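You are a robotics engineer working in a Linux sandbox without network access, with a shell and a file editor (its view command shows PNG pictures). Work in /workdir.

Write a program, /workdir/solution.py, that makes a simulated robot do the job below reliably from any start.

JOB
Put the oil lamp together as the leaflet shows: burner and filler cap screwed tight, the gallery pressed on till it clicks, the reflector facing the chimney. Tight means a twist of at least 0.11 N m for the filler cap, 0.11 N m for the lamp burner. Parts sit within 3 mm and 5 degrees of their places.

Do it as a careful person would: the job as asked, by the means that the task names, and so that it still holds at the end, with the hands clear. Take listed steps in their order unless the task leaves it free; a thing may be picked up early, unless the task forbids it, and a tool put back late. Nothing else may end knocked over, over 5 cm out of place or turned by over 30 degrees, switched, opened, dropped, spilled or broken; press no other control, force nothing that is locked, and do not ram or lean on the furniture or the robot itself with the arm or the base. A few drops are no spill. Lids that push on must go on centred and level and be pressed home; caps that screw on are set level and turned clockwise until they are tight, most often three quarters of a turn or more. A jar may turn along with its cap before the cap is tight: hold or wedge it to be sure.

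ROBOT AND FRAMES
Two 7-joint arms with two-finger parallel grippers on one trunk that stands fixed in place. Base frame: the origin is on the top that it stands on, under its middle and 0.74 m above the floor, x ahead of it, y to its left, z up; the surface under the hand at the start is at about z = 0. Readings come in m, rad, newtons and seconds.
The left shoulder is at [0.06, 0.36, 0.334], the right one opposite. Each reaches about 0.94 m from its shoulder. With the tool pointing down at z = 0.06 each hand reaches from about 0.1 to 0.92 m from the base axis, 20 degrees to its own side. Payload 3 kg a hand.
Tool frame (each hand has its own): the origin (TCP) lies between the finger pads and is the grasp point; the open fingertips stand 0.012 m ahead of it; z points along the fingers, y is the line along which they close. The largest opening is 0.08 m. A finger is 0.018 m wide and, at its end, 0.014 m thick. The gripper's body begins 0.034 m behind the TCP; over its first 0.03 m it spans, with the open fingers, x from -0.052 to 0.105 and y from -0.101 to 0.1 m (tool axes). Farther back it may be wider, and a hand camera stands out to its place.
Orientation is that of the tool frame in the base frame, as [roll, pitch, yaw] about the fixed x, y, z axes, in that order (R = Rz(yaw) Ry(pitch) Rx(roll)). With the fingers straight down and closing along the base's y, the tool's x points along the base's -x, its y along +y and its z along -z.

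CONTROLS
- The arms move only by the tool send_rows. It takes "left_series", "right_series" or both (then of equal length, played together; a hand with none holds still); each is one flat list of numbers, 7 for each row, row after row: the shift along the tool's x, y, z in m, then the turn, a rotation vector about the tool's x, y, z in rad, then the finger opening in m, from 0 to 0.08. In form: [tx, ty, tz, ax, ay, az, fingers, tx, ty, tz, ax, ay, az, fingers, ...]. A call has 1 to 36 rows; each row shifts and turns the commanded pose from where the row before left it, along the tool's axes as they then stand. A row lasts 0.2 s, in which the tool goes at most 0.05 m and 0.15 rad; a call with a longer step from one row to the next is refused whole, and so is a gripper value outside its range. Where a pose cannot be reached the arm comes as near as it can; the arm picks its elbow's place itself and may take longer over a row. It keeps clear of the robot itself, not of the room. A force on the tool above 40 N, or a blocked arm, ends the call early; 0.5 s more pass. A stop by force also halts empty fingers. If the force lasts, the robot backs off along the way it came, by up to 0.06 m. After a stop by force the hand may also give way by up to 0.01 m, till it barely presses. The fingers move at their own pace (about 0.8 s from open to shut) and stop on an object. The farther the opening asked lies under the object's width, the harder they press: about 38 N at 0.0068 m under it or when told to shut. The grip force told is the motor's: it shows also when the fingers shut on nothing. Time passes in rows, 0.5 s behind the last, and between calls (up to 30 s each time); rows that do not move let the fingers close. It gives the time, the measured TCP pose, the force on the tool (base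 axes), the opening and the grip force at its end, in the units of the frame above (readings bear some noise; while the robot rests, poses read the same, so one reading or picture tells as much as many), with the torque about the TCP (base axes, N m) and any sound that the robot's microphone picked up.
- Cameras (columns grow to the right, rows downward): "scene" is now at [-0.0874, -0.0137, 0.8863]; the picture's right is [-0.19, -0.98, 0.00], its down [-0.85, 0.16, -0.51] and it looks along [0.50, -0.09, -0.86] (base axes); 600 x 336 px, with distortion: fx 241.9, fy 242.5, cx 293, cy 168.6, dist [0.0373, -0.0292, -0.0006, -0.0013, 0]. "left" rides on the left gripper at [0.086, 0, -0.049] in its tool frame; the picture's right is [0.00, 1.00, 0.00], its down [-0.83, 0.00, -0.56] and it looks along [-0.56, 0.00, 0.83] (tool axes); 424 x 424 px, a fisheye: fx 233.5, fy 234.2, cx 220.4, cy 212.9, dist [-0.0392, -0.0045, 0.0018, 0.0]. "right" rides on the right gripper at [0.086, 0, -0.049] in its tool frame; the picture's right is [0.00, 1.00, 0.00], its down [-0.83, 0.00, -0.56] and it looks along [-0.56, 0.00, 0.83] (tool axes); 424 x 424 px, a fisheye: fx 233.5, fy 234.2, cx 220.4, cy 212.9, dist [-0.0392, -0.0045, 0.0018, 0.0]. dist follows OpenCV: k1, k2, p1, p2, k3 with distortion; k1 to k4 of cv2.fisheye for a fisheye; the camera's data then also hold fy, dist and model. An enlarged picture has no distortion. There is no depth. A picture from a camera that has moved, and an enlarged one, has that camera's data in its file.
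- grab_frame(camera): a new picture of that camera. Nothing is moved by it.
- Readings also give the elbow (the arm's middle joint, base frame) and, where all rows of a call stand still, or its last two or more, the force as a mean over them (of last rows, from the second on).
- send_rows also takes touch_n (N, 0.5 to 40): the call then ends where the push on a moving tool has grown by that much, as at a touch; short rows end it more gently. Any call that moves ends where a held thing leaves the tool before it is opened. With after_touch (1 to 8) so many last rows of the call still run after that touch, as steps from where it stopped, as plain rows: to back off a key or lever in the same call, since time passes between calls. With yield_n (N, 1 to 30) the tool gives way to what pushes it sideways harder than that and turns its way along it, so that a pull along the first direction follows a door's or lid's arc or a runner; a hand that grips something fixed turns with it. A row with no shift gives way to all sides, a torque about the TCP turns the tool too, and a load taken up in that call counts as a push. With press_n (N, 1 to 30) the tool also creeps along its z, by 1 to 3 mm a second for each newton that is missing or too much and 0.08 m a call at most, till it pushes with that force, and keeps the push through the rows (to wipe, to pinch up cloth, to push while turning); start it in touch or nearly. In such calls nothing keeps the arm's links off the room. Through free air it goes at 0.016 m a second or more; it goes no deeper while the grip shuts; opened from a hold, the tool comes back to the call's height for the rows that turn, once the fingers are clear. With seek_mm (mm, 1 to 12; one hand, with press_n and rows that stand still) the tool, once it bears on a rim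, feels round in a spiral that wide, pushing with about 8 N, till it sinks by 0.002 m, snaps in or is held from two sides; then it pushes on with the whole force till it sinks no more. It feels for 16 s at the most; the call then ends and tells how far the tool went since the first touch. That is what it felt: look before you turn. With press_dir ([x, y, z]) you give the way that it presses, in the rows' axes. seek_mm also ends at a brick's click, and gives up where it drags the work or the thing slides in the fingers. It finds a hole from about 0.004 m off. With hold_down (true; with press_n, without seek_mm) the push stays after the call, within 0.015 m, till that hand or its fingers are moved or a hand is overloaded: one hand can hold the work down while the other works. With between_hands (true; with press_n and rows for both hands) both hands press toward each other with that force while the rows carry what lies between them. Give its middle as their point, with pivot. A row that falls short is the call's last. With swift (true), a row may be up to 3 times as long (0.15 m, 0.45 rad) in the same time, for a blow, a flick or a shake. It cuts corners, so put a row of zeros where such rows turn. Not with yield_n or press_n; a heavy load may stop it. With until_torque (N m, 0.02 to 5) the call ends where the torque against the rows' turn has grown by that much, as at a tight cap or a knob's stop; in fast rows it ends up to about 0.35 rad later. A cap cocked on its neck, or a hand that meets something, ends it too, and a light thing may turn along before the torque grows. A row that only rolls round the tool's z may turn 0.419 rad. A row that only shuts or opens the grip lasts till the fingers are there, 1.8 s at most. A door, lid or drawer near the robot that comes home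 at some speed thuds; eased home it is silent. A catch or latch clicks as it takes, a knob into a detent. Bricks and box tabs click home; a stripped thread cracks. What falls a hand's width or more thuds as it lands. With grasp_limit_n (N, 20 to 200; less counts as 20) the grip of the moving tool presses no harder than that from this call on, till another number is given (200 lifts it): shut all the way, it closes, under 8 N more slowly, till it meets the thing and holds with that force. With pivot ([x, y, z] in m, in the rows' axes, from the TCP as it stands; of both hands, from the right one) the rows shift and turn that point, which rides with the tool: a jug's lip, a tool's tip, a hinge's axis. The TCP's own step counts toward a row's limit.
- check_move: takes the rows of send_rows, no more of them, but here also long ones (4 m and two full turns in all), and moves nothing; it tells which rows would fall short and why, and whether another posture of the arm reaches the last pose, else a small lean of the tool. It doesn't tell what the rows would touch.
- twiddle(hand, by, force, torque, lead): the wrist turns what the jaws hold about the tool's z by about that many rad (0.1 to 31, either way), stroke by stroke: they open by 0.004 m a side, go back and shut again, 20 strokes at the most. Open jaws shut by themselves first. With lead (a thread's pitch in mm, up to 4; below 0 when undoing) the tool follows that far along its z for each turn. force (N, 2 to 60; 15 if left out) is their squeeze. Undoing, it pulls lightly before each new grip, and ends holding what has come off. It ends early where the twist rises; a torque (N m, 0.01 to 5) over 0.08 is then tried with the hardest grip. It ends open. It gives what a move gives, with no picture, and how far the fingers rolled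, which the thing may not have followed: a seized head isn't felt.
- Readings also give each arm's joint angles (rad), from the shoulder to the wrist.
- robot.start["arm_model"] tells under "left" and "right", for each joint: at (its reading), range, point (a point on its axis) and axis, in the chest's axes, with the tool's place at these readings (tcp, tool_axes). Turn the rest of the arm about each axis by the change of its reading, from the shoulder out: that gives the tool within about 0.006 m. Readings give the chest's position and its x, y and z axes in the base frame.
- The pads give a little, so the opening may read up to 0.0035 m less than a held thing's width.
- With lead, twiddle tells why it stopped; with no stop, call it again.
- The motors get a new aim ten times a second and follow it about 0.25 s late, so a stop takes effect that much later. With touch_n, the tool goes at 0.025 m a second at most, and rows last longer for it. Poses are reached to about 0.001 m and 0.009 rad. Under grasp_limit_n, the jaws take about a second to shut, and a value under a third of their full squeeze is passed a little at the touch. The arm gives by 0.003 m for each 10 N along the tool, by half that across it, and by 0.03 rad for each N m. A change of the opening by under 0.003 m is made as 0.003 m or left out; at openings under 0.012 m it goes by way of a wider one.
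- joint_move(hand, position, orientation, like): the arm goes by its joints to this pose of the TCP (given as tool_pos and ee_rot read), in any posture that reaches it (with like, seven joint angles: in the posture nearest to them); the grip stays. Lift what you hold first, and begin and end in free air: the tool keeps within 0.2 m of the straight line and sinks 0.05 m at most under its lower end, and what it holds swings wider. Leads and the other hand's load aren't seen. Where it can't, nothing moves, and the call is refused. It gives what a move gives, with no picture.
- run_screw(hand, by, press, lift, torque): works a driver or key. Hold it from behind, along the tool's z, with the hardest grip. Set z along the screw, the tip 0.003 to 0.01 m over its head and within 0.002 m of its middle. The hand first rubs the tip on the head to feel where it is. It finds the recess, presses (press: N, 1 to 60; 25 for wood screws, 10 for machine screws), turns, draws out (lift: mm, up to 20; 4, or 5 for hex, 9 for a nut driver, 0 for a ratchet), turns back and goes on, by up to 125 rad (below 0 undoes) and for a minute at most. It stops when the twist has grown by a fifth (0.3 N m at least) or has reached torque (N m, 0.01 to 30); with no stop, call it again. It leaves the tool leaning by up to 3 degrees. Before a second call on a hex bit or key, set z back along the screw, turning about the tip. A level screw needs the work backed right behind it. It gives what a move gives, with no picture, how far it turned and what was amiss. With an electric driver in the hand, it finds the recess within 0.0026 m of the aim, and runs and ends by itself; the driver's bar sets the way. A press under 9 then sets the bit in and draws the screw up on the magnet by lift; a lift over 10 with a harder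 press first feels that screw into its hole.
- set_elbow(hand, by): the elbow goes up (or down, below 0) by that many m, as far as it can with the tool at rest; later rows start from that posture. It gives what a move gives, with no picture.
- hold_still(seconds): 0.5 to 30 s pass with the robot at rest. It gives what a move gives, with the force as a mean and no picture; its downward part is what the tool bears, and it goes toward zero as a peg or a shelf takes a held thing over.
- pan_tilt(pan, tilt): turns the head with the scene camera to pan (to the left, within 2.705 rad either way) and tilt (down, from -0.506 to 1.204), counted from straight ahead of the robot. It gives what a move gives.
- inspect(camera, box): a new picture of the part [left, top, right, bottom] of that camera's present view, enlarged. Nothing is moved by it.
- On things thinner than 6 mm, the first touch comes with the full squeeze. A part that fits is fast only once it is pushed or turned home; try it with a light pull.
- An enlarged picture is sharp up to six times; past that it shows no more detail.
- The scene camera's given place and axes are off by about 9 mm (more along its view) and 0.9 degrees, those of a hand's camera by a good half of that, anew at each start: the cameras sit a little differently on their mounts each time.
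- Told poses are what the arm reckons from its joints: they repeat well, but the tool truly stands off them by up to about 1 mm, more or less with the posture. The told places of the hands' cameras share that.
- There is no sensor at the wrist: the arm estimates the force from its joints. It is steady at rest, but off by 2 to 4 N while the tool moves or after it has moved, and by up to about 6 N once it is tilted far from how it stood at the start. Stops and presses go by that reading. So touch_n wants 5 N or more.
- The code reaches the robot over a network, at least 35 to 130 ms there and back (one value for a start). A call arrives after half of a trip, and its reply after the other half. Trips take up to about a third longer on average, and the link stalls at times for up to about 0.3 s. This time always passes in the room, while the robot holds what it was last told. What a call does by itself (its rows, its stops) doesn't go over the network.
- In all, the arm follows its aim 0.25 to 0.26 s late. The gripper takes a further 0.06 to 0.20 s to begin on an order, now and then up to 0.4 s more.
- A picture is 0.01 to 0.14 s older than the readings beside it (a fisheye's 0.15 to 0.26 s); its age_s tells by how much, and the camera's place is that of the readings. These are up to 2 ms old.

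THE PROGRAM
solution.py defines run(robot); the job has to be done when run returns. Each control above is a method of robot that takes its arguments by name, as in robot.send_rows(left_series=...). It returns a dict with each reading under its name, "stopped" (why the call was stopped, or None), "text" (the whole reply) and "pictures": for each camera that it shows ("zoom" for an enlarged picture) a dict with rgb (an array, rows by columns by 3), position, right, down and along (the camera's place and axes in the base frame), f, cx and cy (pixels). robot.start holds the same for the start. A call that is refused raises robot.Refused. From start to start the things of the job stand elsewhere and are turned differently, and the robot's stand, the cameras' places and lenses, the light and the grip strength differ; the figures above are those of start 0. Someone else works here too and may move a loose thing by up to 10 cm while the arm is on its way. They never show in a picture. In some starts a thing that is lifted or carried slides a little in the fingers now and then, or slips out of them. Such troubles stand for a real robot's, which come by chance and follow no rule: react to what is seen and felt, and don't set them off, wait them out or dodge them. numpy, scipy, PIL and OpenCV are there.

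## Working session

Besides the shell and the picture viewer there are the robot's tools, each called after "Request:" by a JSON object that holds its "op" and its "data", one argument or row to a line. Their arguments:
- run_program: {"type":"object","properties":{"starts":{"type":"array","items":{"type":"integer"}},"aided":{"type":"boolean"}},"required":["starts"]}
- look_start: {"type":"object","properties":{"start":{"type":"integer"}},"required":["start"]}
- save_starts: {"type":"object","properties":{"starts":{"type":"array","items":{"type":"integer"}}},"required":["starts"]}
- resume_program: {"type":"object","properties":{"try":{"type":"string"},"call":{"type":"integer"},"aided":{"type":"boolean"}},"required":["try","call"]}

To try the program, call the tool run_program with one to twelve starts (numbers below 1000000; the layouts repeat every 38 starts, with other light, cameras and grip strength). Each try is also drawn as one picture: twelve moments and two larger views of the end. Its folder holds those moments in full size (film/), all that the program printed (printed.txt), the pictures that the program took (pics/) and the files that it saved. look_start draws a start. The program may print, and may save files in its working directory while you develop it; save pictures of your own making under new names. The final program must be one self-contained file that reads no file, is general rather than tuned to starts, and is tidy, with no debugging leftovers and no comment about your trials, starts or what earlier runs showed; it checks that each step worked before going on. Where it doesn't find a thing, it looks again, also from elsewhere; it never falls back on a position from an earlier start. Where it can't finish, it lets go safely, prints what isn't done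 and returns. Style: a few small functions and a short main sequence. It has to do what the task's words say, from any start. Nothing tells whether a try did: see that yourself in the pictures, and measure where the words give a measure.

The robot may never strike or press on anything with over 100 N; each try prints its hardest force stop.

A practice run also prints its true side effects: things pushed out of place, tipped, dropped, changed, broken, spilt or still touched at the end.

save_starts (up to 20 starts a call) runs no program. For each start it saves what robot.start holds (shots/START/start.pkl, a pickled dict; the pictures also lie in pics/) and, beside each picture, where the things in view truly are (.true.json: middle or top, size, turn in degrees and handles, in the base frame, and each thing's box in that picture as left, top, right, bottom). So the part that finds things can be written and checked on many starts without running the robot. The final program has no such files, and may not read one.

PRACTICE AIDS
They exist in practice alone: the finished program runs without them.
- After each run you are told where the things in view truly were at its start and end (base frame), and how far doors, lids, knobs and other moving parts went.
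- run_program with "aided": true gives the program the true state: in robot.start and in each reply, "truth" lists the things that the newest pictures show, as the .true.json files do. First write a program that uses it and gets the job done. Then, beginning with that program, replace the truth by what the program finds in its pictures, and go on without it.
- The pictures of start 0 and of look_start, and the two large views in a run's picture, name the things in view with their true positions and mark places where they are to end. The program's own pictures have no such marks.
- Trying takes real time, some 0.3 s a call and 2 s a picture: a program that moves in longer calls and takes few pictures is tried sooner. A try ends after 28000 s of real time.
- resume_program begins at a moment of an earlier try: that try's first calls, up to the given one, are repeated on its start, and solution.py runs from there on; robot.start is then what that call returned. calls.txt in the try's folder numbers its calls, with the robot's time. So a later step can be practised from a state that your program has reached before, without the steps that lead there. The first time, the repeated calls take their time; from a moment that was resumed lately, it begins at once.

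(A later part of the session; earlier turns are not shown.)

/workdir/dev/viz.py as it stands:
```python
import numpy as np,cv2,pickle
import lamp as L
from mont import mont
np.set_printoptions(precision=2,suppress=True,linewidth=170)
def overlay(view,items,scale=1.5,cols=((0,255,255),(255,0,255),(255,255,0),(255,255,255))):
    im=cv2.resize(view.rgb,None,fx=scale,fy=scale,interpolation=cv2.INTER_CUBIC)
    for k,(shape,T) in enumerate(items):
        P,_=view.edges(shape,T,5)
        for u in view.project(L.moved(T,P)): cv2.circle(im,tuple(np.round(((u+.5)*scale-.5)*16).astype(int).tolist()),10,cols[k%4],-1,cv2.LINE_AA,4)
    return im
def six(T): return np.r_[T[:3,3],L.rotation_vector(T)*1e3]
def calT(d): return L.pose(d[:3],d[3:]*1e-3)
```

```bash
cd /workdir; cat src/g_cell.py src/h_look.py
```

```text
# ---------------------------------------------------------------- the robot among the things

READY = np.array([0.39, 0, 0, 1.7, 0, 1.4, 0.39])
PARKED = np.array([-1.2, -0.25, 0, 0.95, 0, 2.6, -0.2])


def split(a, b, step):
    """Postures from after `a` up to `b`, no joint moving more than `step` between them."""
    return np.linspace(a, b, int(np.max(abs(a - b) / step)) + 2)[1:]


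class Cell:
    """Both arms, the poses of the things on the table by their shapes, and the parts that are on the lamp."""

    def __init__(self, robot):
        self.robot = robot
        self.arms = [Arm(robot, "left", 1), Arm(robot, "right", -1)]
        self.places, self.fitted = {}, []
        self.sightings, self.errors = {}, []

    def sighted(self, shape, place):
        """Note where the head's camera shows a thing, allowing for that camera's errors found so far."""
        self.sightings[shape] = place
        weights = [1 / (norm(spot - place[:2, 3]) ** 2 + 1) for spot, _ in self.errors]
        error = np.average([error for _, error in self.errors], 0, weights) if weights else (0, 0)
        self.places[shape] = pose((*error, 0)) @ place

    def measured(self, shape, place):
        """Note where a hand's camera shows a thing."""
        sighting = self.sightings.pop(shape, None)
        if sighting is not None and norm((place - self.places[shape])[:2, 3]) < (15 if self.errors else 40):
            self.errors.append((sighting[:2, 3], (place - sighting)[:2, 3]))
        self.places[shape] = place
        for thing in self.sightings.items():
            self.sighted(*thing)

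    def forget(self, shape):
        self.places.pop(shape, None)
        self.sightings.pop(shape, None)

    def seat(self, part):
        return self.places[FONT] @ part.seat

    def things(self, without=None):
        on_lamp = [(part.shape, self.seat(part)) for part in self.fitted if FONT in self.places]
        return [thing for thing in [*self.places.items(), *on_lamp] if thing[0] is not without]

    def lamp(self, without=None):
        """The font and the parts on it, as one shape."""
        shape = FONT
        for part in self.fitted:
            shape = shape if part is without else shape.plus(part.shape, part.seat)
        return shape

    def obstacles(self, arm, without=None, other=PARKED):
        """What this arm has to keep clear of while the other arm is in the posture `other`."""
        things = [balls(moved(place, shape.surface), 5 * (shape in self.sightings)) for shape, place in self.things(without)]
        return np.vstack([*things, *[rod(*fixture) for fixture in FIXTURES], arm_balls(other, -arm.side) + (0, 0, 0, arm.margin)])

    def other(self, arm):
        return self.arms[arm is self.arms[0]]

    def travel(self, arm, goal):
        """Go to a posture, by the lowest route that keeps well clear of everything."""
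        obstacles, boxes = self.obstacles(arm, other=self.other(arm).joints), arm.boxes()

        def above(joints, level):
            tool = link_frames(joints, arm.side)[TOOL]
            return nearest_posture(raised(tool, level - tool[2, 3]), arm.side, joints) if level > tool[2, 3] else joints

        def room(route):
            path = np.vstack([split(a, b, (0.05, 0.05, 0.05, 0.05, 0.1, 0.1, 0.2)) for a, b in zip(route[:-1], route[1:])])
            return gap(link_frames(path, arm.side), boxes, obstacles).min()
        at_ends = gap(link_frames(np.array([arm.joints, goal]), arm.side), boxes, obstacles).min()
        for wanted, via, level in product((30, 15, 5), ([], [READY]), (0, 180, 250, 320, 390, 460)):
            route = [arm.joints, above(arm.joints, level), *via, above(goal, level), goal]
            if all(joints is not None for joints in route) and room(route) >= min(wanted, at_ends - 2):
                for joints in route[1:]:
                    arm.swing(joints)
                return
        raise Trouble("there is no clear route")

    def park(self, arm):
        if abs(arm.joints - PARKED).max() > 0.3:
            self.travel(arm, PARKED)

    def go(self, arm, goal):
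        self.park(self.other(arm))
        self.travel(arm, goal)


@dataclass
class Way:
    """A clear approach: from the posture `hover` straight down to the pose `tool`."""
    cost: float
    tool: np.ndarray
    hover: np.ndarray


def approach(arm, tool, lift, fingers, obstacles):
    """The way down to a tool pose from `lift` above it, or None if it is out of reach or not clear."""
    low = nearest_posture(tool, arm.side)
    hover = None if low is None else nearest_posture(raised(tool, lift), arm.side, low)
    if hover is None or abs(hover - low).max() > 0.8:
        return None
    frames = link_frames(np.linspace(low, hover, 5), arm.side)
    tight = gap(frames, fingers, obstacles).min()
    room = gap(frames, ARM_BOXES, obstacles).min() if tight > 0.5 else 0
    if room > 3:
        return Way(max(strain(low), strain(hover)) + 3 * np.exp(-room / 8) + np.exp(-tight / 3), tool, hover)


def best_approach(arm, tools, lift, fingers, obstacles):
    ways = [approach(arm, tool, lift, fingers, obstacles) for tool in tools]
    return min(filter(None, ways), key=lambda way: way.cost, default=None)


# ---------------------------------------------------------------- measuring with a hand's camera

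SEEN = 0.42


def corners_of(shape, place):
    return moved(place, shape.surface[::5])


def fit_standing(view, shape, guess, reach):
    """The pose of a thing that stands within `reach` of the guess, and how well the picture bears it out."""
    turn = 0.01 * reach * (shape not in ROUND)
    lean = 0.02 * (shape in (WICK, REFLECTOR))
    start = search(view, shape, guess, (reach, reach, 0, 0, 0, turn))
    place = refine([view], shape, start, (3, 3, 0.3, lean, lean, turn / 4))
    return place, agreement(view, shape, place)


def viewpoint(cell, arm, spot, offset, roll):
    """A clear posture with the tool pointing down at `offset` (in its own axes) from a spot, its last joint near `roll`."""
    obstacles = cell.obstacles(arm)
    for extra in (0, 60, 120):
        tools = pose(spot + (0, 0, extra)) @ spin("z", np.arange(18) * np.pi / 9) @ DOWN @ pose(offset)
        ways = [way for tool in tools if (way := approach(arm, tool, 0, arm.boxes()[len(ARM_BOXES):], obstacles))]
        if any(way.cost < 1.5 for way in ways):
            break
    if not ways:
        raise Trouble("there is no clear place to look from")
    return min(ways, key=lambda way: way.cost + abs(way.hover[6] - roll)).hover


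def calibrate_on_font(cell, arm):
    """Find how the hand's camera sits on its mount, by looking at the font from several sides."""
    views, places = [], []
    for offset, roll in (((20, -60, -270), -2.6), ((-30, 60, -180), -1.3), ((-30, 60, -270), 0), ((20, -60, -180), 1.3)):
        cell.go(arm, viewpoint(cell, arm, cell.places[FONT][:3, 3], offset, roll))
        views.append(arm.look(corners_of(FONT, cell.places[FONT]), 25, cell.things(FONT)))
        start = search(views[-1], FONT, cell.places[FONT], (30, 30, 10, 0, 0, 0.2))
        places.append(refine(views[-1:], FONT, start, (3, 3, 3, 0.015, 0.015, 0.03)))
        log(views[-1], 'cal', FONT, places[-1])  # DBG
    correction, font = calibrate(views, FONT, places)
    print('cal', six(correction), six(font), [round(agreement(v, FONT, font), 2) for v in views])  # DBG
    if min(agreement(view, FONT, font) for view in views) < SEEN:
        cell.forget(FONT)
        raise Trouble("the font is not where it was seen")
    arm.correction = correction
    cell.measured(FONT, font)


def measure_loose(cell, arm, shape):
    """Measure a thing on the table. True if it stands about where it was thought to."""
    guess = cell.places[shape]
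    view = arm.look(corners_of(shape, guess), 30, cell.things(shape))
    place, quality = fit_standing(view, shape, guess, 28)
    print('  loose', six(place), six(inv(guess) @ place)[:2], round(quality, 2), true(shape))  # DBG
    log(view, 'loose', shape, place)  # DBG
    if quality < SEEN:
        cell.forget(shape)
        raise Trouble("it is not where it was seen")
    cell.measured(shape, place)
    return norm((place - guess)[:3, 3]) < 15


def measure_mouth(cell, arm, part):
    """Measure the lamp close to the part's seat, and return the view."""
    lamp, guess, seat = cell.lamp(part), cell.places[FONT], cell.seat(part)
    pivot = raised(seat, part.entry)
    aim = corners_of(part.shape, seat) if part in cell.fitted else moved(seat, np.array([(0, 0, 10), (0, 0, part.entry)]))
    hidden = [t for t in cell.things(FONT) if t[0] in cell.places or t[0] is part.shape]
    view = arm.look(aim, 25 if part in cell.fitted else 40, hidden)
    start = search(view, lamp, guess, (6, 6, 0, 0, 0, 0), pivot)
    font = refine([view], lamp, guess, (3, 3, 0.3, 0, 0, 0.01), pivot, start)
    print('  mouth', six(inv(pivot) @ font @ inv(guess) @ pivot), round(agreement(view, lamp, font), 2))  # DBG
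    log(view, 'close', lamp, font)  # DBG
    if agreement(view, lamp, font) < SEEN:
        cell.forget(FONT)
        raise Trouble("the lamp is not where it was seen")
    cell.places[FONT] = font
    return view


def measure_held(arm):
    """Measure how the part sits in the fingers, where it may have slid or tipped."""
    shape = arm.held.shape
    view = arm.look(corners_of(shape, arm.tool @ arm.grip), 10)
    guess = arm.tool @ arm.grip
    places = [refine([view], shape, guess, (x / 2, 0.3, z / 2, 0.004, tilt / 2, 0.004), arm.tool,
                     search(view, shape, guess, (x, 0, z * (z > 1), 0, tilt * (tilt > 0.01), 0), arm.tool))
              for x, z, tilt in ((1.5, 0.8, 0.008), (3, 12, 0.008), (3, 12, 0.25))]
    merits = [agreement(view, shape, place) - 0.06 * freedom for freedom, place in enumerate(places)]
    place = places[np.argmax(merits)]
    print('  held', np.argmax(merits), *[(six(inv(arm.tool) @ p @ inv(guess) @ arm.tool)[[0, 1, 2, 4]].round(1).tolist(), round(agreement(view, shape, p), 2)) for p in places])  # DBG
    log(view, 'held', shape, place)  # DBG
    arm.grip = inv(arm.tool) @ place


def measure_fitted(cell, arm, part):
    """How high a part on the lamp stands above its seat."""
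    view = measure_mouth(cell, arm, part)
    seat = cell.seat(part)
    view.screens = cell.things(part.shape) + view.screens[-1:]
    start = search(view, part.shape, raised(seat, 5), (1.5, 1.5, 10, 0, 0, 0))
    place = refine([view], part.shape, seat, (0.3, 0.3, 5, 0.02, 0.02, 0.02 * (part.shape not in ROUND)), start=start)
    print('  fitted', six(inv(seat) @ place), round(agreement(view, part.shape, place), 2), true(part.shape))  # DBG
    log(view, 'fitted', part.shape, place)  # DBG
    return (place - seat)[2, 3]
```

```bash
cd /workdir; cat src/j_job.py dev/aided.py dev/wrap_aided.py dev/build.py dev/sub.py dev/show.py
```

```text
# ---------------------------------------------------------------- the job

LEAD = 2.0


def way_to_seat(cell, arm, part, grip):
    return best_approach(arm, cell.seat(part) @ part.turns() @ grip, part.entry + 35,
                         finger_boxes(part.width, part.width + 8), cell.obstacles(arm, part.shape))


def choose_grip(cell, part):
    """The arm and the way down to a grip with which the part can be both taken and fitted."""
    options = []
    for tilt, penalty in part.tilts():
        if options and min(options)[0] < penalty + 1:
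            break
        for arm, grip in product(cell.arms, part.grips(tilt)):
            tools = [t for t in cell.places[part.shape] @ part.turns() @ grip if abs(t[2, 1]) < 0.15 and t[2, 2] < -0.2]
            take = best_approach(arm, tools, 60, finger_boxes(part.width, min(80, part.width + 22)),
                                 cell.obstacles(arm, part.shape))
            put = take and way_to_seat(cell, arm, part, grip)
            if put:
                options.append((take.cost + put.cost + penalty, len(options), arm, take))
    if not options:
        raise Trouble("there is no clear way to grip it")
    return min(options)[2:]


def pick(cell, part):
    """Take the part from the table, and return the arm that holds it."""
    for _ in range(3):
        arm, way = choose_grip(cell, part)
        grip = inv(cell.places[part.shape]) @ way.tool
        print(part.name, arm.name, 'cost', round(way.cost, 2), 'tilt', round(np.arccos(min(1, -way.tool[2, 2])), 2), way.hover.round(2), STATE.get('clock'))  # DBG
        cell.go(arm, way.hover)
        if measure_loose(cell, arm, part.shape):
            break
    place = cell.places[part.shape]
    arm.opening = min(80, part.width + 22)
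    arm.glide(raised(place @ grip, 28), step=9)
    if not arm.glide(place @ grip, step=4, touch_n=10)["stopped"]:
        arm.set_fingers(0, grasp_limit_n=200 if part.fastening == "click" else 30)
    print('  grip', round(arm.width, 1))  # DBG
    if abs(arm.width + 1 - part.width) < min(3.5, part.width - 2):
        arm.held, arm.grip = part, inv(arm.tool) @ place
        cell.forget(part.shape)
    else:
        arm.set_fingers(part.width + 22)
    arm.glide(raised(arm.tool, 60))
    if arm.held is None:
        raise Trouble("the fingers missed it")
    return arm


def lower(arm, part, goal):
    """Let the held part down into its seat, feeling for the way in if it catches on a rim."""
    def height():
        return ((arm.tool - goal) @ arm.grip)[2, 3]
    down = (-goal[2, :3]).tolist()
    arm.glide(raised(goal, part.entry + 4))
    arm.look(goal[:3, 3], 40)
    print('  over', ((arm.tool - goal) @ arm.grip)[:3, 3])  # DBG
    for _ in range(3):
        reply = arm.glide(raised(arm.tool, part.rest / 2 - 1 - height()), step=3, touch_n=8)
        print('  in', STATE['n'], ((arm.tool - goal) @ arm.grip)[:3, 3], arm.force, bool(reply['stopped']))  # DBG
        if height() > part.rest + 2:
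            reply = arm.follow([arm.tool] * 5, press_n=10, seek_mm=4, press_dir=down)
            print('  seek', STATE['n'], ((arm.tool - goal) @ arm.grip)[:3, 3], arm.force, str(reply['stopped'])[30:50])  # DBG
        if height() < part.rest + 2:
            break
    if part.fastening == "click":
        arm.follow([arm.tool] * 8, press_n=28, press_dir=down)
        print('  press', ((arm.tool - goal) @ arm.grip)[:3, 3], arm.force, arm.heard)  # DBG
    return height() < part.rest + 2


def insert(cell, arm, part):
    """Carry the held part to the lamp, put it in its seat and let go."""
    way = way_to_seat(cell, arm, part, inv(arm.grip))
    seat = inv(cell.places[FONT]) @ way.tool @ arm.grip
    cell.go(arm, way.hover)
    measure_held(arm)
    measure_mouth(cell, arm, part)
    goal = cell.places[FONT] @ seat @ inv(arm.grip)
    checkpoint(cell, goal)  # DBG
    if not lower(arm, part, goal):
        arm.glide(raised(goal, part.entry + 35), step=10)
        raise Trouble("it does not go in")
    arm.set_fingers(part.width + 8)
    arm.held = None
    cell.fitted.append(part)
    arm.glide(raised(arm.tool, 45))


def choose_arc(cell, part):
    """The arm, the way down and the angle for the longest clear stroke that turns the part clockwise."""
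    options, fingers = [], finger_boxes(part.width, part.width + 10)
    for arm, turn in product(cell.arms, part.turns()[::6]):
        joints = nearest_posture(cell.seat(part) @ turn @ part.grips(0)[0], arm.side)
        if joints is not None:
            rolled = np.tile(joints, (29, 1))
            rolled[:, 6] = np.linspace(-2.8, 1.4, 29)[::-arm.side]
            obstacles, run = cell.obstacles(arm, part.shape), []
            for tool in link_frames(rolled, arm.side)[TOOL]:
                way = approach(arm, tool, 45, fingers, obstacles)
                run = run + [way] if way and way.cost < 3 else []
                if len(run) > 8:
                    cost = max(way.cost for way in run) + 30 / len(run) + norm(arm.tool[:3, 3] - tool[:3, 3]) / 1000
                    options.append((cost, len(options), arm, run[0], 0.15 * (len(run) - 1)))
    if not options:
        raise Trouble("there is no room to turn it")
    return min(options)[2:]


def tighten(cell, part):
    """Run the part down its thread in long strokes, then pull it tight."""
    arm, way, arc = choose_arc(cell, part)
    grip = inv(cell.seat(part)) @ way.tool
    print('  arc', arm.name, round(arc, 2), way.hover, STATE.get('clock'))  # DBG
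    cell.go(arm, way.hover)
    arm.opening, resisted, tight = part.width + 10, False, False
    for _ in range(25):
        height = measure_fitted(cell, arm, part)
        start = raised(cell.seat(part) @ grip, height)
        arm.glide(start, step=8)
        before = arm.joints[6]
        if height > 0.8 and not resisted:
            arm.set_fingers(0, grasp_limit_n=20)
            resisted = arm.roll(min(arc, 2 * np.pi * (height - 0.3) / LEAD), press_n=4, until_torque=0.2)["stopped"]
            print('  turn', round(arm.joints[6] - before, 2), arm.force, arm.torque, bool(resisted))  # DBG
            arm.set_fingers(part.width + 10)
        else:
            reply = arm.read(cell.robot.twiddle(hand=arm.name, by=1.2, force=15, torque=0.25, lead=LEAD))
            print('  twiddle', STATE['n'], reply['fingers rolled'], reply['clock'])  # DBG
            resisted, tight = False, "twist" in str(reply["stopped"])
        if tight:
            break
        turned = rotation_vector(inv(start) @ arm.tool)[2]
        arm.roll(-((turned + 1) % (2 * np.pi) - 1))
    arm.glide(raised(arm.tool, 45))


def assemble(cell, part):
    for _ in range(4):
        try:
            if part not in cell.fitted:
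                insert(cell, next((arm for arm in cell.arms if arm.held is part), None) or pick(cell, part), part)
                checkpoint(cell)  # DBG
            if part.fastening == "screw":
                tighten(cell, part)
            arm = min(cell.arms, key=lambda arm: norm(arm.tool[:3, 3] - cell.seat(part)[:3, 3]))
            height = measure_fitted(cell, arm, part)
            checkpoint(cell)  # DBG
            return
        except Trouble as trouble:
            print(f"{part.name}: {trouble}")
            refind(cell)  # DBG
    raise Trouble(f"the {part.name} is not fitted")


def run(robot):
    cell = Cell(robot)
    survey(cell)
    for arm in cell.arms:
        for _ in range(3):  # DBG
            try: calibrate_on_font(cell, arm); break  # DBG
            except Trouble as t: print(t); refind(cell)  # DBG
    checkpoint(cell)  # DBG
    for part in PARTS:
        assemble(cell, part)
"""dev wrapper: logging + truth survey"""
import re,sys,pickle,traceback,time; sys.path.insert(0,'/workdir/dev')
import numpy as np
import lamp as L
from lamp import *
np.set_printoptions(precision=2,suppress=True,linewidth=200)
NAMES={'filler sieve':SIEVE,'filler cap':CAP,'round wick':WICK,'lamp burner':BURNER,'flame spreader':SPREADER,'chimney gallery':GALLERY,'glass chimney':CHIMNEY,'lamp reflector':REFLECTOR,'oil lamp font':FONT,'slotted block':BLOCK,'lamp parts rack':RACK,'lamp leaflet':LEAFLET}
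KEY={v:k for k,v in NAMES.items()}
LOG=[]; STATE={}; TIMES={}
def six(T): return np.r_[T[:3,3],rotation_vector(T)*1e3]
def log(view,tag,shape=None,place=None):
    c=STATE.get('cell')
    LOG.append(dict(rgb=view.rgb,focal=view.focal,centre=view.centre,told=view.told,view=view if tag=='cal' else None,pose=view.pose,tag=tag,shape=KEY.get(shape,'lamp'),place=place,
        fitted=[p.name for p in c.fitted] if c else [],font=c.places.get(FONT) if c else None,screens=[(KEY[s],p) for s,p in view.screens if s in KEY],
        arms=[(a.tool,a.width,a.joints,a.correction) for a in c.arms] if c else None,n=STATE.get('n')))
def sounds(r): return [k if v is None or v=='' else (k,str(v)[:200].split('; the commanded')[0]) for k,v in r.items() if 'joints allow' not in k and not k.startswith(('left_','right_','chest','head')) and k not in('clock','stopped','text','pictures','truth')]
def places(T):
    W={}
    for n,sh in NAMES.items():
        if n not in T: continue
        t=T[n]; g=pose([*np.array(t['centre'][:2])*1e3,t['foot_top_z'][0]*1e3],[0,0,np.radians(t['yaw'])])
        if sh is FONT: g=g@pose([10.6,-7.3,0])
        if sh is REFLECTOR: g=g@pose([0,2.2,0])
        if sh is LEAFLET: g=g@spin('z',np.pi/2)
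        W[sh]=g
    return W
def truth_survey(cell):
    import truth; T=truth.truth(STATE['start']%38) if 'truth' not in cell.robot.start else {t['name']:t for t in cell.robot.start['truth']}
    for a in cell.arms: a.swing(nearest_posture(pose((500,180*a.side,420))@DOWN,a.side))
    cell.robot.pan_tilt(pan=0,tilt=1.15); cell.robot.hold_still(seconds=.6)
    r=cell.robot.grab_frame(camera='scene'); P=r['pictures']['scene']; T.update({t['name']:t for t in r.get('truth',[])}); v=View(P); log(v,'scene')
    if STATE.get('tiles',True):
      for x,y in product((150,450),(400,130,-130,-400)):
        u=v.project(np.array([x,y,0.])); w=P['f']*.27; h=w*.56
        r=cell.robot.inspect(camera='scene',box=[int(u[0]-w),int(u[1]-h),int(u[0]+w),int(u[1]+h)]); T.update({t['name']:t for t in r.get('truth',[])})
        log(View(r['pictures']['zoom']),'tile')
    STATE['truth']=T; cell.places=places(T)
CHECK={}
def checkpoint(c,extra=None):
    for e in LOG:
        if e['view'] is not None: e['pose']=e['view'].pose; e['view']=None
    CHECK[STATE['n']]=dict(places={KEY[s]:p for s,p in c.places.items()},fitted=[p.name for p in c.fitted],extra=extra,
        arms=[dict(correction=a.correction,bias=a.bias.copy(),looks=a.looks,grip=a.grip,opening=a.opening,held=a.held and a.held.name) for a in c.arms])
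    pickle.dump(CHECK,open('check.pkl','wb')); print('  @',STATE['n'])
def restore_from(robot,run,n):
    k=pickle.load(open(f'/workdir/runs/{run}/check.pkl','rb'))[n]; P={p.name:p for p in PARTS}
    robot.start={**robot.start,'pictures':pickle.load(open('/workdir/shots/0/start.pkl','rb'))['pictures']}; STATE['n']=n
    c=Cell(robot); c.places={NAMES[s]:p for s,p in k['places'].items()}; c.fitted=[P[x] for x in k['fitted']]
    for a,d in zip(c.arms,k['arms']): a.__dict__.update(d); a.held=P.get(d['held']); a.read(robot.start)
    return c,k['extra']
def true(shape):
    t=STATE.get('now',{}).get(KEY[shape]); return '' if t is None else f"T{(np.array([*t['centre'],t['foot_top_z'][0]])*1e3).round().tolist()}"
def note(arm,r):
    STATE['clock']=r['clock']
    if r.get('heard') or (r.get('stopped') and 'as was asked' not in r['stopped'] and 'amount asked' not in r['stopped'] and 'it sank' not in r['stopped']): print('  !',STATE.get('n'),r['clock'],r.get('heard'),str(r.get('stopped'))[:70],arm.joints,arm.told,arm.force)
    if arm.held is not None and arm.opening==0 and arm.width<arm.held.width-4 and not STATE.get('lost'): STATE['lost']=True; print('  ! LOST',STATE.get('n'),r['clock'],arm.width,arm.tool[:3,3])
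def refind(cell):
    for a in cell.arms:
        if a.held is not None and a.width<a.held.width-4: a.held=None; a.set_fingers(80); STATE['lost']=False
    want=[s for s in [FONT]+[p.shape for p in PARTS if p not in cell.fitted and all(a.held is not p for a in cell.arms)] if s not in cell.places]
    if want:
        for a in cell.arms: cell.park(a)
        r=cell.robot.grab_frame(camera='scene'); log(View(r['pictures']['scene']),'scene'); W=places({t['name']:t for t in r['truth']})
        for t in r['truth']:
            if NAMES.get(t['name']) in want: print('  refind',{k:v for k,v in t.items() if k!='box'}); cell.places[NAMES[t['name']]]=W[NAMES[t['name']]]
L.true,L.note,L.refind=true,note,refind
L.six,L.log,L.sounds,L.checkpoint,L.STATE=six,log,sounds,checkpoint,STATE
class Counter:
    def __init__(s,r): s._r=r; s.start=r.start; s.Refused=r.Refused; STATE['n']=0
    def __getattr__(s,k):
        f=getattr(s._r,k)
        def g(**a):
            STATE['n']+=1; t=time.time()
            try:
                r=f(**a)
                for t_ in r.get('truth',[]) if k in('inspect','grab_frame') else []:
                    o=STATE.setdefault('now',{}).get(t_['name']); STATE['now'][t_['name']]=t_
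                    if o and norm(np.subtract(o['centre'],t_['centre']))>.004 and abs(o['centre'][2]-t_['centre'][2])<.003 and t_['foot_top_z'][0]<.01: print('  ! MOVED',STATE['n'],t_['name'],o['centre'],t_['centre'],o['yaw'],t_['yaw'])
                return r
            finally: TIMES.setdefault(k,[]).append(time.time()-t)
        return g
_init=Cell.__init__
def init(self,robot): _init(self,robot); STATE['cell']=self
Cell.__init__=init
def main(robot,fn=None,aided=True):
    if aided: L.survey=truth_survey
    t=time.time(); out=sys.stdout; sys.stdout=open('out.txt','w',buffering=1)
    try: (fn or L.run)(Counter(robot))
    except Exception: traceback.print_exc(file=sys.stdout)
    for e in LOG:
        v=e.pop('view')
        if v is not None: e['pose']=v.pose
    pickle.dump((LOG,STATE.get('truth')),open('log.pkl','wb')); sys.stdout=out; print(''.join(l[:110].rstrip()+'\n' for l in open('out.txt') if re.match(r'  ! (MOVED|LOST)|[\w .]+: |  REF',l))[-900:],end=''); print('real',round(time.time()-t),'cpu',round(time.process_time()),'calls',STATE['n'])
import sys; sys.path.insert(0,'/workdir/dev')
import aided
def run(robot): aided.main(robot)
import glob,sys
src=''.join(open(f).read() for f in sorted(glob.glob('/workdir/src/*.py')))
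open('/workdir/dev/lamp.py','w').write(src.rstrip()+'\n')
def sub(p,*pairs):
    p='/workdir/'+p; s=open(p).read()
    for a,b in pairs:
        assert a in s,(p,a); s=s.replace(a,b)
    open(p,'w').write(s)
def between(p,a,b,new):
    p='/workdir/'+p; s=open(p).read(); i=s.index(a); j=s.index(b,i) if b else len(s); open(p,'w').write(s[:i]+new+s[j:])
from viz import *
import aided,sys
from lamp import *
def load(run):
    import glob
    d=run if '/' in str(run) else glob.glob(f'/workdir/runs/{int(run):03d}_*')[0]
    return pickle.load(open(d+'/log.pkl','rb'))
def shape_of(e):
    if e['shape']!='lamp': return aided.NAMES[e['shape']]
    sh=FONT
    for p in PARTS:
        if p.name in e['fitted']: sh=sh.plus(p.shape,p.seat)
    return sh
def view_of(e,fingers=True):
    v=View.__new__(View); v.rgb,v.focal,v.centre,v.told,v.pose=e['rgb'],e['focal'],e['centre'],e['told'],e['pose']; v.size=np.array(v.rgb.shape[1::-1])
    v.screens=[(aided.NAMES[n],p) for n,p in e['screens']]
    for tool,w,q,c in e['arms'] or []:
        if fingers and abs(tool@CAMERA-v.told).max()<3: v.screens.append((Shape(*[box(*zip(lo,hi),'black') for _,lo,hi,_ in finger_boxes(w,w)]),tool)); v.tool=tool
    return v
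if __name__=='__main__':
    LOG,T=load(sys.argv[1])
    if len(sys.argv)<3: print(' '.join(f"{i}:{e['tag']}/{e['shape'].split()[-1]}@{e['n']}" for i,e in enumerate(LOG))); sys.exit()
    idx=list(eval(sys.argv[2])); sc=float(sys.argv[4]) if len(sys.argv)>4 else 1
    mont([overlay(view_of(LOG[i]),[(shape_of(LOG[i]),LOG[i]['place'])] if LOG[i]['place'] is not None and len(sys.argv)<6 else [],sc) for i in idx],cols=int(sys.argv[3]) if len(sys.argv)>3 else 4,labels=[f"{i} {LOG[i]['tag']}" for i in idx])
```

```bash
cd /workdir; tail -75 runs/017_start38/out.txt | cut -c1-260; cd dev; python3 show.py /workdir/runs/017_start38
```

```text
  @ 291
  mouth [-0.15 -0.04  0.23  0.    0.    2.74] 0.74
  fitted [-0.23 -0.19 -1.48  1.4  -2.16 -0.  ] 0.71 T[213.0, -150.0, 102.0, 89.0]
  @ 293
chimney right cost 0.7 tilt 0.3 [-0.27 -0.42 -0.05  2.83 -0.    1.02  0.07] 487.8
  loose [ 332.07 -444.5     0.07    0.      0.   1448.62] [2.37 1.23] 0.48 T[333.0, -447.0, 75.0, 0.0]
  grip 40.7
  held 0 ([-0.8, 0.2, -0.1, -1.2], 0.41) ([-1.1, 0.3, 0.2, 0.9], 0.43) ([-1.9, 0.1, 1.0, 7.5], 0.43)
  mouth [-2.23 -0.66 -0.01  0.    0.   -1.42] 0.48
  @ 312
  over [ 0.63  0.23 36.94]
  in 316 [0.55 0.71 0.07] [ 0.2 -1.3  3.1] True
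  @ 318
  mouth [ 0.99 -0.1  -0.12  0.    0.    5.64] 0.61
  fitted [ 0.06 -0.03  0.06 -5.09 -9.11 -0.  ] 0.66 T[214.0, -150.0, 169.0, 94.0]
  @ 320
reflector right cost 1.09 tilt 1.05 [-0.65 -0.35  0.13  2.88  0.83  1.47 -2.68] 532.1
  loose [  311.17  -288.6      4.03    15.97   -13.17 -1522.18] [-18.32  -0.43] 0.7 T[311.0, -307.0, 97.0, 4.0]
reflector right cost 1.42 tilt 1.2 [-1.17 -0.32  0.64  2.89  0.98  1.64 -2.84] 541.3
  loose [  311.53  -302.24     3.97    15.     -11.65 -1503.35] [13.65 -0.3 ] 0.75 T[311.0, -307.0, 97.0, 4.0]
  grip 4.0
  held 0 ([0.0, 0.2, 0.0, -0.3], 0.8) ([-0.1, 0.2, 6.5, -0.1], 0.79) ([-0.0, 0.2, 5.4, -80.5], 0.82)
  mouth [-3.41 -1.7   0.08  0.    0.   -5.35] 0.71
  @ 339
  over [-0.24  0.79 47.89]
  in 343 [-0.21  0.8   9.75] [-2.4  1.8  0.8] True
  seek 344 [-1.71  1.31  9.56] [-2.1  0.5  5.1] 
  in 345 [0.64 1.53 8.9 ] [-0.1  0.  -1. ] True
  seek 346 [0.16 0.63 8.49] [-0.9  2.6  6.2] 
  in 347 [1.07 0.28 8.3 ] [ 0.2  2.3 -0.4] True
  seek 348 [ 0.8  -0.3   7.78] [-1.5  4.1  6.4] 
reflector: it does not go in
  held 0 ([0.1, 0.1, 0.0, 0.3], 0.79) ([-0.2, 0.1, 5.6, -0.2], 0.8) ([-0.2, 0.1, 3.1, -41.5], 0.79)
  mouth [-0.85 -0.15  0.03  0.    0.    1.29] 0.71
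  @ 354
  over [-0.29  1.23 47.84]
  in 358 [0.72 1.73 7.84] [0.3 1.3 1.2] True
  seek 359 [-0.    1.9   7.47] [-2.4  3.   6.1] 
  in 360 [1.13 1.43 7.11] [-0.4  2.5  0.6] True
  seek 361 [0.25 2.34 7.26] [-3.9 -1.5  3.7] 
  in 362 [1.34 1.84 6.58] [-0.3 -0.3  1.5] True
  seek 363 [1.44 2.03 6.25] [-1.5 -0.3  8.4] 
reflector: it does not go in
  held 0 ([0.1, 0.1, 0.0, 0.1], 0.76) ([0.0, 0.1, -0.3, 0.0], 0.76) ([-0.1, 0.1, 1.7, -9.6], 0.78)
  mouth [0.45 0.27 0.01 0.   0.   0.42] 0.74
  @ 369
  over [-0.48 -0.56 48.24]
  in 373 [-0.03 -0.67 39.62] [-1.6  0.7  0.8] True
  seek 374 [ 0.3  -0.7   5.89] [-1.8  3.4  6.2] 
  in 375 [ 0.12 -0.54  5.63] [-1.1  2.5  0.6] True
  seek 376 [-1.02  0.32  5.61] [-3.3  1.4  3.8] 
  in 377 [0.67 0.4  5.2 ] [-1.9  1.7  1.3] True
  seek 378 [0.48 0.3  4.69] [-1.9  1.9  8.3] 
reflector: it does not go in
  held 0 ([-0.1, 0.1, 0.0, -0.1], 0.76) ([-0.1, 0.1, 3.1, -0.0], 0.78) ([-0.2, 0.1, -0.2, -42.5], 0.8)
  mouth [-0.39 -0.16  0.01  0.    0.   -0.05] 0.72
  @ 384
  over [-0.13 -0.06 48.08]
  in 388 [1.11 0.37 4.57] [-1.   1.2  2.6] True
  seek 389 [1.2  0.89 4.26] [-2.6  0.3  8.6] 
  in 390 [1.64 0.81 4.16] [-2.6  0.6  2. ] True
  seek 391 [ 1.09 -0.41  3.73] [-5.7  3.8  5. ] 
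  in 392 [3.04 0.22 3.16] [-3.2  3.4  1.4] True
  seek 393 [0.24 3.14 3.46] [-4.3 -0.6  4.6] 
reflector: it does not go in
Traceback (most recent call last):
  File "/workdir/dev/aided.py", line 88, in main
    try: (fn or L.run)(Counter(robot))
         ~~~~~~~~~~~~~^^^^^^^^^^^^^^^^
  File "/workdir/dev/lamp.py", line 1072, in run
    assemble(cell, part)
    ~~~~~~~~^^^^^^^^^^^^
  File "/workdir/dev/lamp.py", line 1060, in assemble
    raise Trouble(f"the {part.name} is not fitted")
lamp.Trouble: the reflector is not fitted
0:scene/lamp@5 1:tile/lamp@6 2:tile/lamp@7 3:tile/lamp@8 4:tile/lamp@9 5:tile/lamp@10 6:tile/lamp@11 7:tile/lamp@12 8:tile/lamp@13 9:cal/font@20 10:cal/font@24 11:cal/font@27 12:cal/font@31 13:cal/font@38 14:cal/font@42 15:cal/font@45 16:cal/font@50 17:loose/sieve@56 18:scene/lamp@61 19:loose/sieve@66 20:held/sieve@75 21:close/font@76 22:close/font@84 23:fitted/sieve@84 24:loose/cap@89 25:held/cap@98 26:close/lamp@99 27:close/lamp@109 28:fitted/cap@109 29:close/lamp@116 30:fitted/cap@116 31:close/lamp@123 32:fitted/cap@123 33:close/lamp@130 34:fitted/cap@130 35:close/lamp@137 36:fitted/cap@137 37:close/lamp@144 38:fitted/cap@144 39:close/lamp@149 40:fitted/cap@149 41:loose/wick@153 42:held/wick@161 43:close/lamp@162 44:close/lamp@171 45:fitted/wick@171 46:loose/burner@176 47:held/burner@185 48:close/lamp@186 49:close/lamp@197 50:fitted/burner@197 51:close/lamp@204 52:fitted/burner@204 53:close/lamp@211 54:fitted/burner@211 55:close/lamp@218 56:fitted/burner@218 57:close/lamp@225 58:fitted/burner@225 59:close/lamp@230 60:fitted/burner@230 61:close/lamp@235 62:fitted/burner@235 63:close/lamp@240 64:fitted/burner@240 65:close/lamp@245 66:fitted/burner@245 67:loose/spreader@250 68:held/spreader@259 69:close/lamp@260 70:close/lamp@268 71:fitted/spreader@268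 72:loose/gallery@273 73:held/gallery@282 74:close/lamp@283 75:close/lamp@293 76:fitted/gallery@293 77:loose/chimney@302 78:held/chimney@311 79:close/lamp@312 80:close/lamp@320 81:fitted/chimney@320 82:loose/reflector@325 83:loose/reflector@329 84:held/reflector@338 85:close/lamp@339 86:held/reflector@353 87:close/lamp@354 88:held/reflector@368 89:close/lamp@369 90:held/reflector@383 91:close/lamp@384
```

```bash
cd /workdir/dev; cat viz.py truth.py t7.py s2.py s3.py s5.py
```

```text
import numpy as np,cv2,pickle
import lamp as L
from mont import mont
np.set_printoptions(precision=2,suppress=True,linewidth=170)
def overlay(view,items,scale=1.5,cols=((0,255,255),(255,0,255),(255,255,0),(255,255,255))):
    im=cv2.resize(view.rgb,None,fx=scale,fy=scale,interpolation=cv2.INTER_CUBIC)
    for k,(shape,T) in enumerate(items):
        P,_=view.edges(shape,T,5)
        for u in view.project(L.moved(T,P)): cv2.circle(im,tuple(np.round(((u+.5)*scale-.5)*16).astype(int).tolist()),10,cols[k%4],-1,cv2.LINE_AA,4)
    return im
def six(T): return np.r_[T[:3,3],L.rotation_vector(T)*1e3]
def calT(d): return L.pose(d[:3],d[3:]*1e-3)
import json,numpy as np
def truth(s):
    T={}
    for c in ['scene','left','right']:
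        for t in json.load(open(f'/workdir/shots/{s}/pics/000_{c}.true.json'))['things']: T[t['name']]=t
    return T
PARTS=['filler sieve','filler cap','round wick','lamp burner','flame spreader','chimney gallery','glass chimney','lamp reflector']
"""offline planner check"""
import aided,truth,sys,time,pickle
from aided import *
class R:
    class Refused(Exception): pass
for s in eval(sys.argv[1]):
    r=R(); r.start=pickle.load(open(f'/workdir/shots/{s}/start.pkl','rb')); c=Cell(r); W=places(truth.truth(s)); t=time.time()
    for sh,p in W.items(): c.sighted(sh,p)
    c.measured(FONT,W[FONT]); out=[]
    for a in c.arms:
        out.append([round(viewpoint(c,a,W[FONT][:3,3],o,ro)[6],1).item() for o,ro in (((20, -60, -270), -2.6), ((-30, 60, -180), -1.3), ((-30, 60, -270), 0), ((20, -60, -180), 1.3))])
    for p in PARTS:
        if p.shape in c.places:
            try:
                a,w=choose_grip(c,p); put=way_to_seat(c,a,p,inv(c.places[p.shape])@w.tool); out.append(f"{a.name[0]}{np.arccos(min(1,-w.tool[2,2])):.1f}/{w.cost:.1f}/{put.cost:.1f}"); a.tool=put.tool
            except Trouble: out.append('FAIL '+p.name)
        c.forget(p.shape); c.fitted.append(p)
        if p.fastening=='screw':
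            try: a,w,arc=choose_arc(c,p); out.append(f"[{a.name[0]}{arc:.1f}]")
            except Trouble: out.append('FAILARC')
    print(s,*out,round(time.time()-t),flush=True)
import aided,truth
from aided import *
import lamp
P0=np.array([-0.45,-0.3,0,1.85,0,1.59,-0.45]); P1=np.array([-1.13,-.2,-.05,1.15,0,2.19,-.2])
def g(j,side,P):
    fr=link_frames(np.array([j]),side); res=[]
    own=arm_balls(j,side); n=len(own)
    sh=mirrored(pose(SHOULDER)@spin('z',j[0]),side)
    own=np.vstack([rod(*moved(sh,np.array([(0,0,z),(0,y,0)])),58) for y in(-75,75) for z in(-130,130)]+[rod(sh[:3,3]*(1,1,0),sh[:3,3],65)])
    groups=[arm_balls(P,-side),np.vstack([rod(*f) for f in FIXTURES[:3]]),own,rod((-60,360*side,0),(50,360*side,0),100),rod((-60,-360*side,0),(50,-360*side,0),100)]
    for k,obs in enumerate(groups):
        out=[]
        for i,(link,low,high,radius) in enumerate(ARM_BOXES+finger_boxes(80,80)):
            f=fr[link][0]; mid,half=np.add(high,low)/2,np.subtract(high,low)/2
            o=np.maximum(abs((obs[:,:3]-moved(f,mid[None]))@f[:3,:3])-half,0); out.append(round((norm(o,axis=1)-obs[:,3]-radius).min()) if k!=2 or i>1 else 999)
        res.append((min(out),int(np.argmin(out))))
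    return side,fr[TOOL,0,:3,3].round(),res
import re,glob
for f in sorted(glob.glob('/workdir/runs/017*/out.txt')+glob.glob('/workdir/runs/016*/printed.txt')):
    txt=open(f).read(); ref=set(); P=P1 if '017' in f else P0
    for m in re.finditer(r'REFUSED (left|right) \[(.*?)\]',txt):
        j=tuple(np.array(m[2].split(),float))
        if j not in ref: ref.add(j); '017' in f and print('REF',f[14:25],*g(np.array(j),1 if m[1]=='left' else -1,P))
    for m in re.finditer(r'(left|right) (?:cost.*|[\d.]+ )\[(.*)\]',txt):
        j=tuple(np.array(m[2].split(),float)); r=g(np.array(j),1 if m[1]=='left' else -1,P)
        if j not in ref and min(r[2])[0]<35: ref.add(j); print('   ',f[14:25],*r)
import aided,pickle
from aided import *
import lamp
def state(run,n=None):
    K=pickle.load(open(f'/workdir/runs/{run}/check.pkl','rb')); LOG,T=pickle.load(open(f'/workdir/runs/{run}/log.pkl','rb')); return K,LOG,T
if __name__=='__main__':
  for run in ('017_start48','017_start60','017_start74','017_start64'):
    K,LOG,T=state(run); e=LOG[-1]; n=max(K); print(run,n,e['tag'],e['shape'],e['n'],[(a[2]) for a in e['arms']])
from s3 import *
class R:
    class Refused(Exception): pass
def cell_at(run):
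    K,LOG,T=state(run); e=LOG[-1]; r=R(); r.start=pickle.load(open('/workdir/shots/0/start.pkl','rb')); c,_=restore_from(r,run,max(K))
    sh=NAMES[e['shape']]; part=[p for p in PARTS if p.shape is sh][0]; c.places[sh]=e['place']
    arm,way=choose_grip(c,part); arm.joints=way.hover; c.other(arm).joints=PARKED; arm.held=part; arm.grip=inv(way.tool)@c.places.pop(sh); arm.width=part.width
    return c,arm,part,way_to_seat(c,arm,part,inv(arm.grip))
if __name__=='__main__':
  for run in ('017_start48','017_start60','017_start74','017_start64'):
    c,arm,part,put=cell_at(run); obs=c.obstacles(arm); bx=arm.boxes(); print(run,arm.name,arm.joints,put.hover)
    print(' ends',[gap(link_frames(np.array([arm.joints,put.hover]),arm.side),[b],obs).round().tolist() for b in bx])
    for level in (0,250,320,390,460):
        def above(j):
            t=link_frames(j,arm.side)[TOOL]; return nearest_posture(raised(t,level-t[2,3]),arm.side,j) if level>t[2,3] else j
        r=[arm.joints,above(arm.joints),above(put.hover),put.hover]
        if any(x is None for x in r): print(' ',level,[x is None for x in r]); continue
        print(' ',level,[(g.min().round().item(),int(g.min(1).argmin())) for a,b in zip(r[:-1],r[1:]) for g in [np.array([gap(link_frames(split(a,b,.05),arm.side),[x],obs) for x in bx])]])
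```

```bash
cd /workdir/dev; python3 show.py /workdir/runs/017_start38 "[82,83,84,85,90,91]" 3 1.4; ls /workdir/runs/017_start38 /workdir/runs/017_start38/film
```

```text
/workdir/runs/017_start38:
calls.txt
check.pkl
film
film.png
log.pkl
out.txt
pics
printed.txt
solution.py

/workdir/runs/017_start38/film:
00_0s.png
01_30s.png
02_63s.png
03_102s.png
04_128s.png
05_187s.png
06_234s.png
07_334s.png
08_421s.png
09_583s.png
10_715s.png
11_818s.png
```

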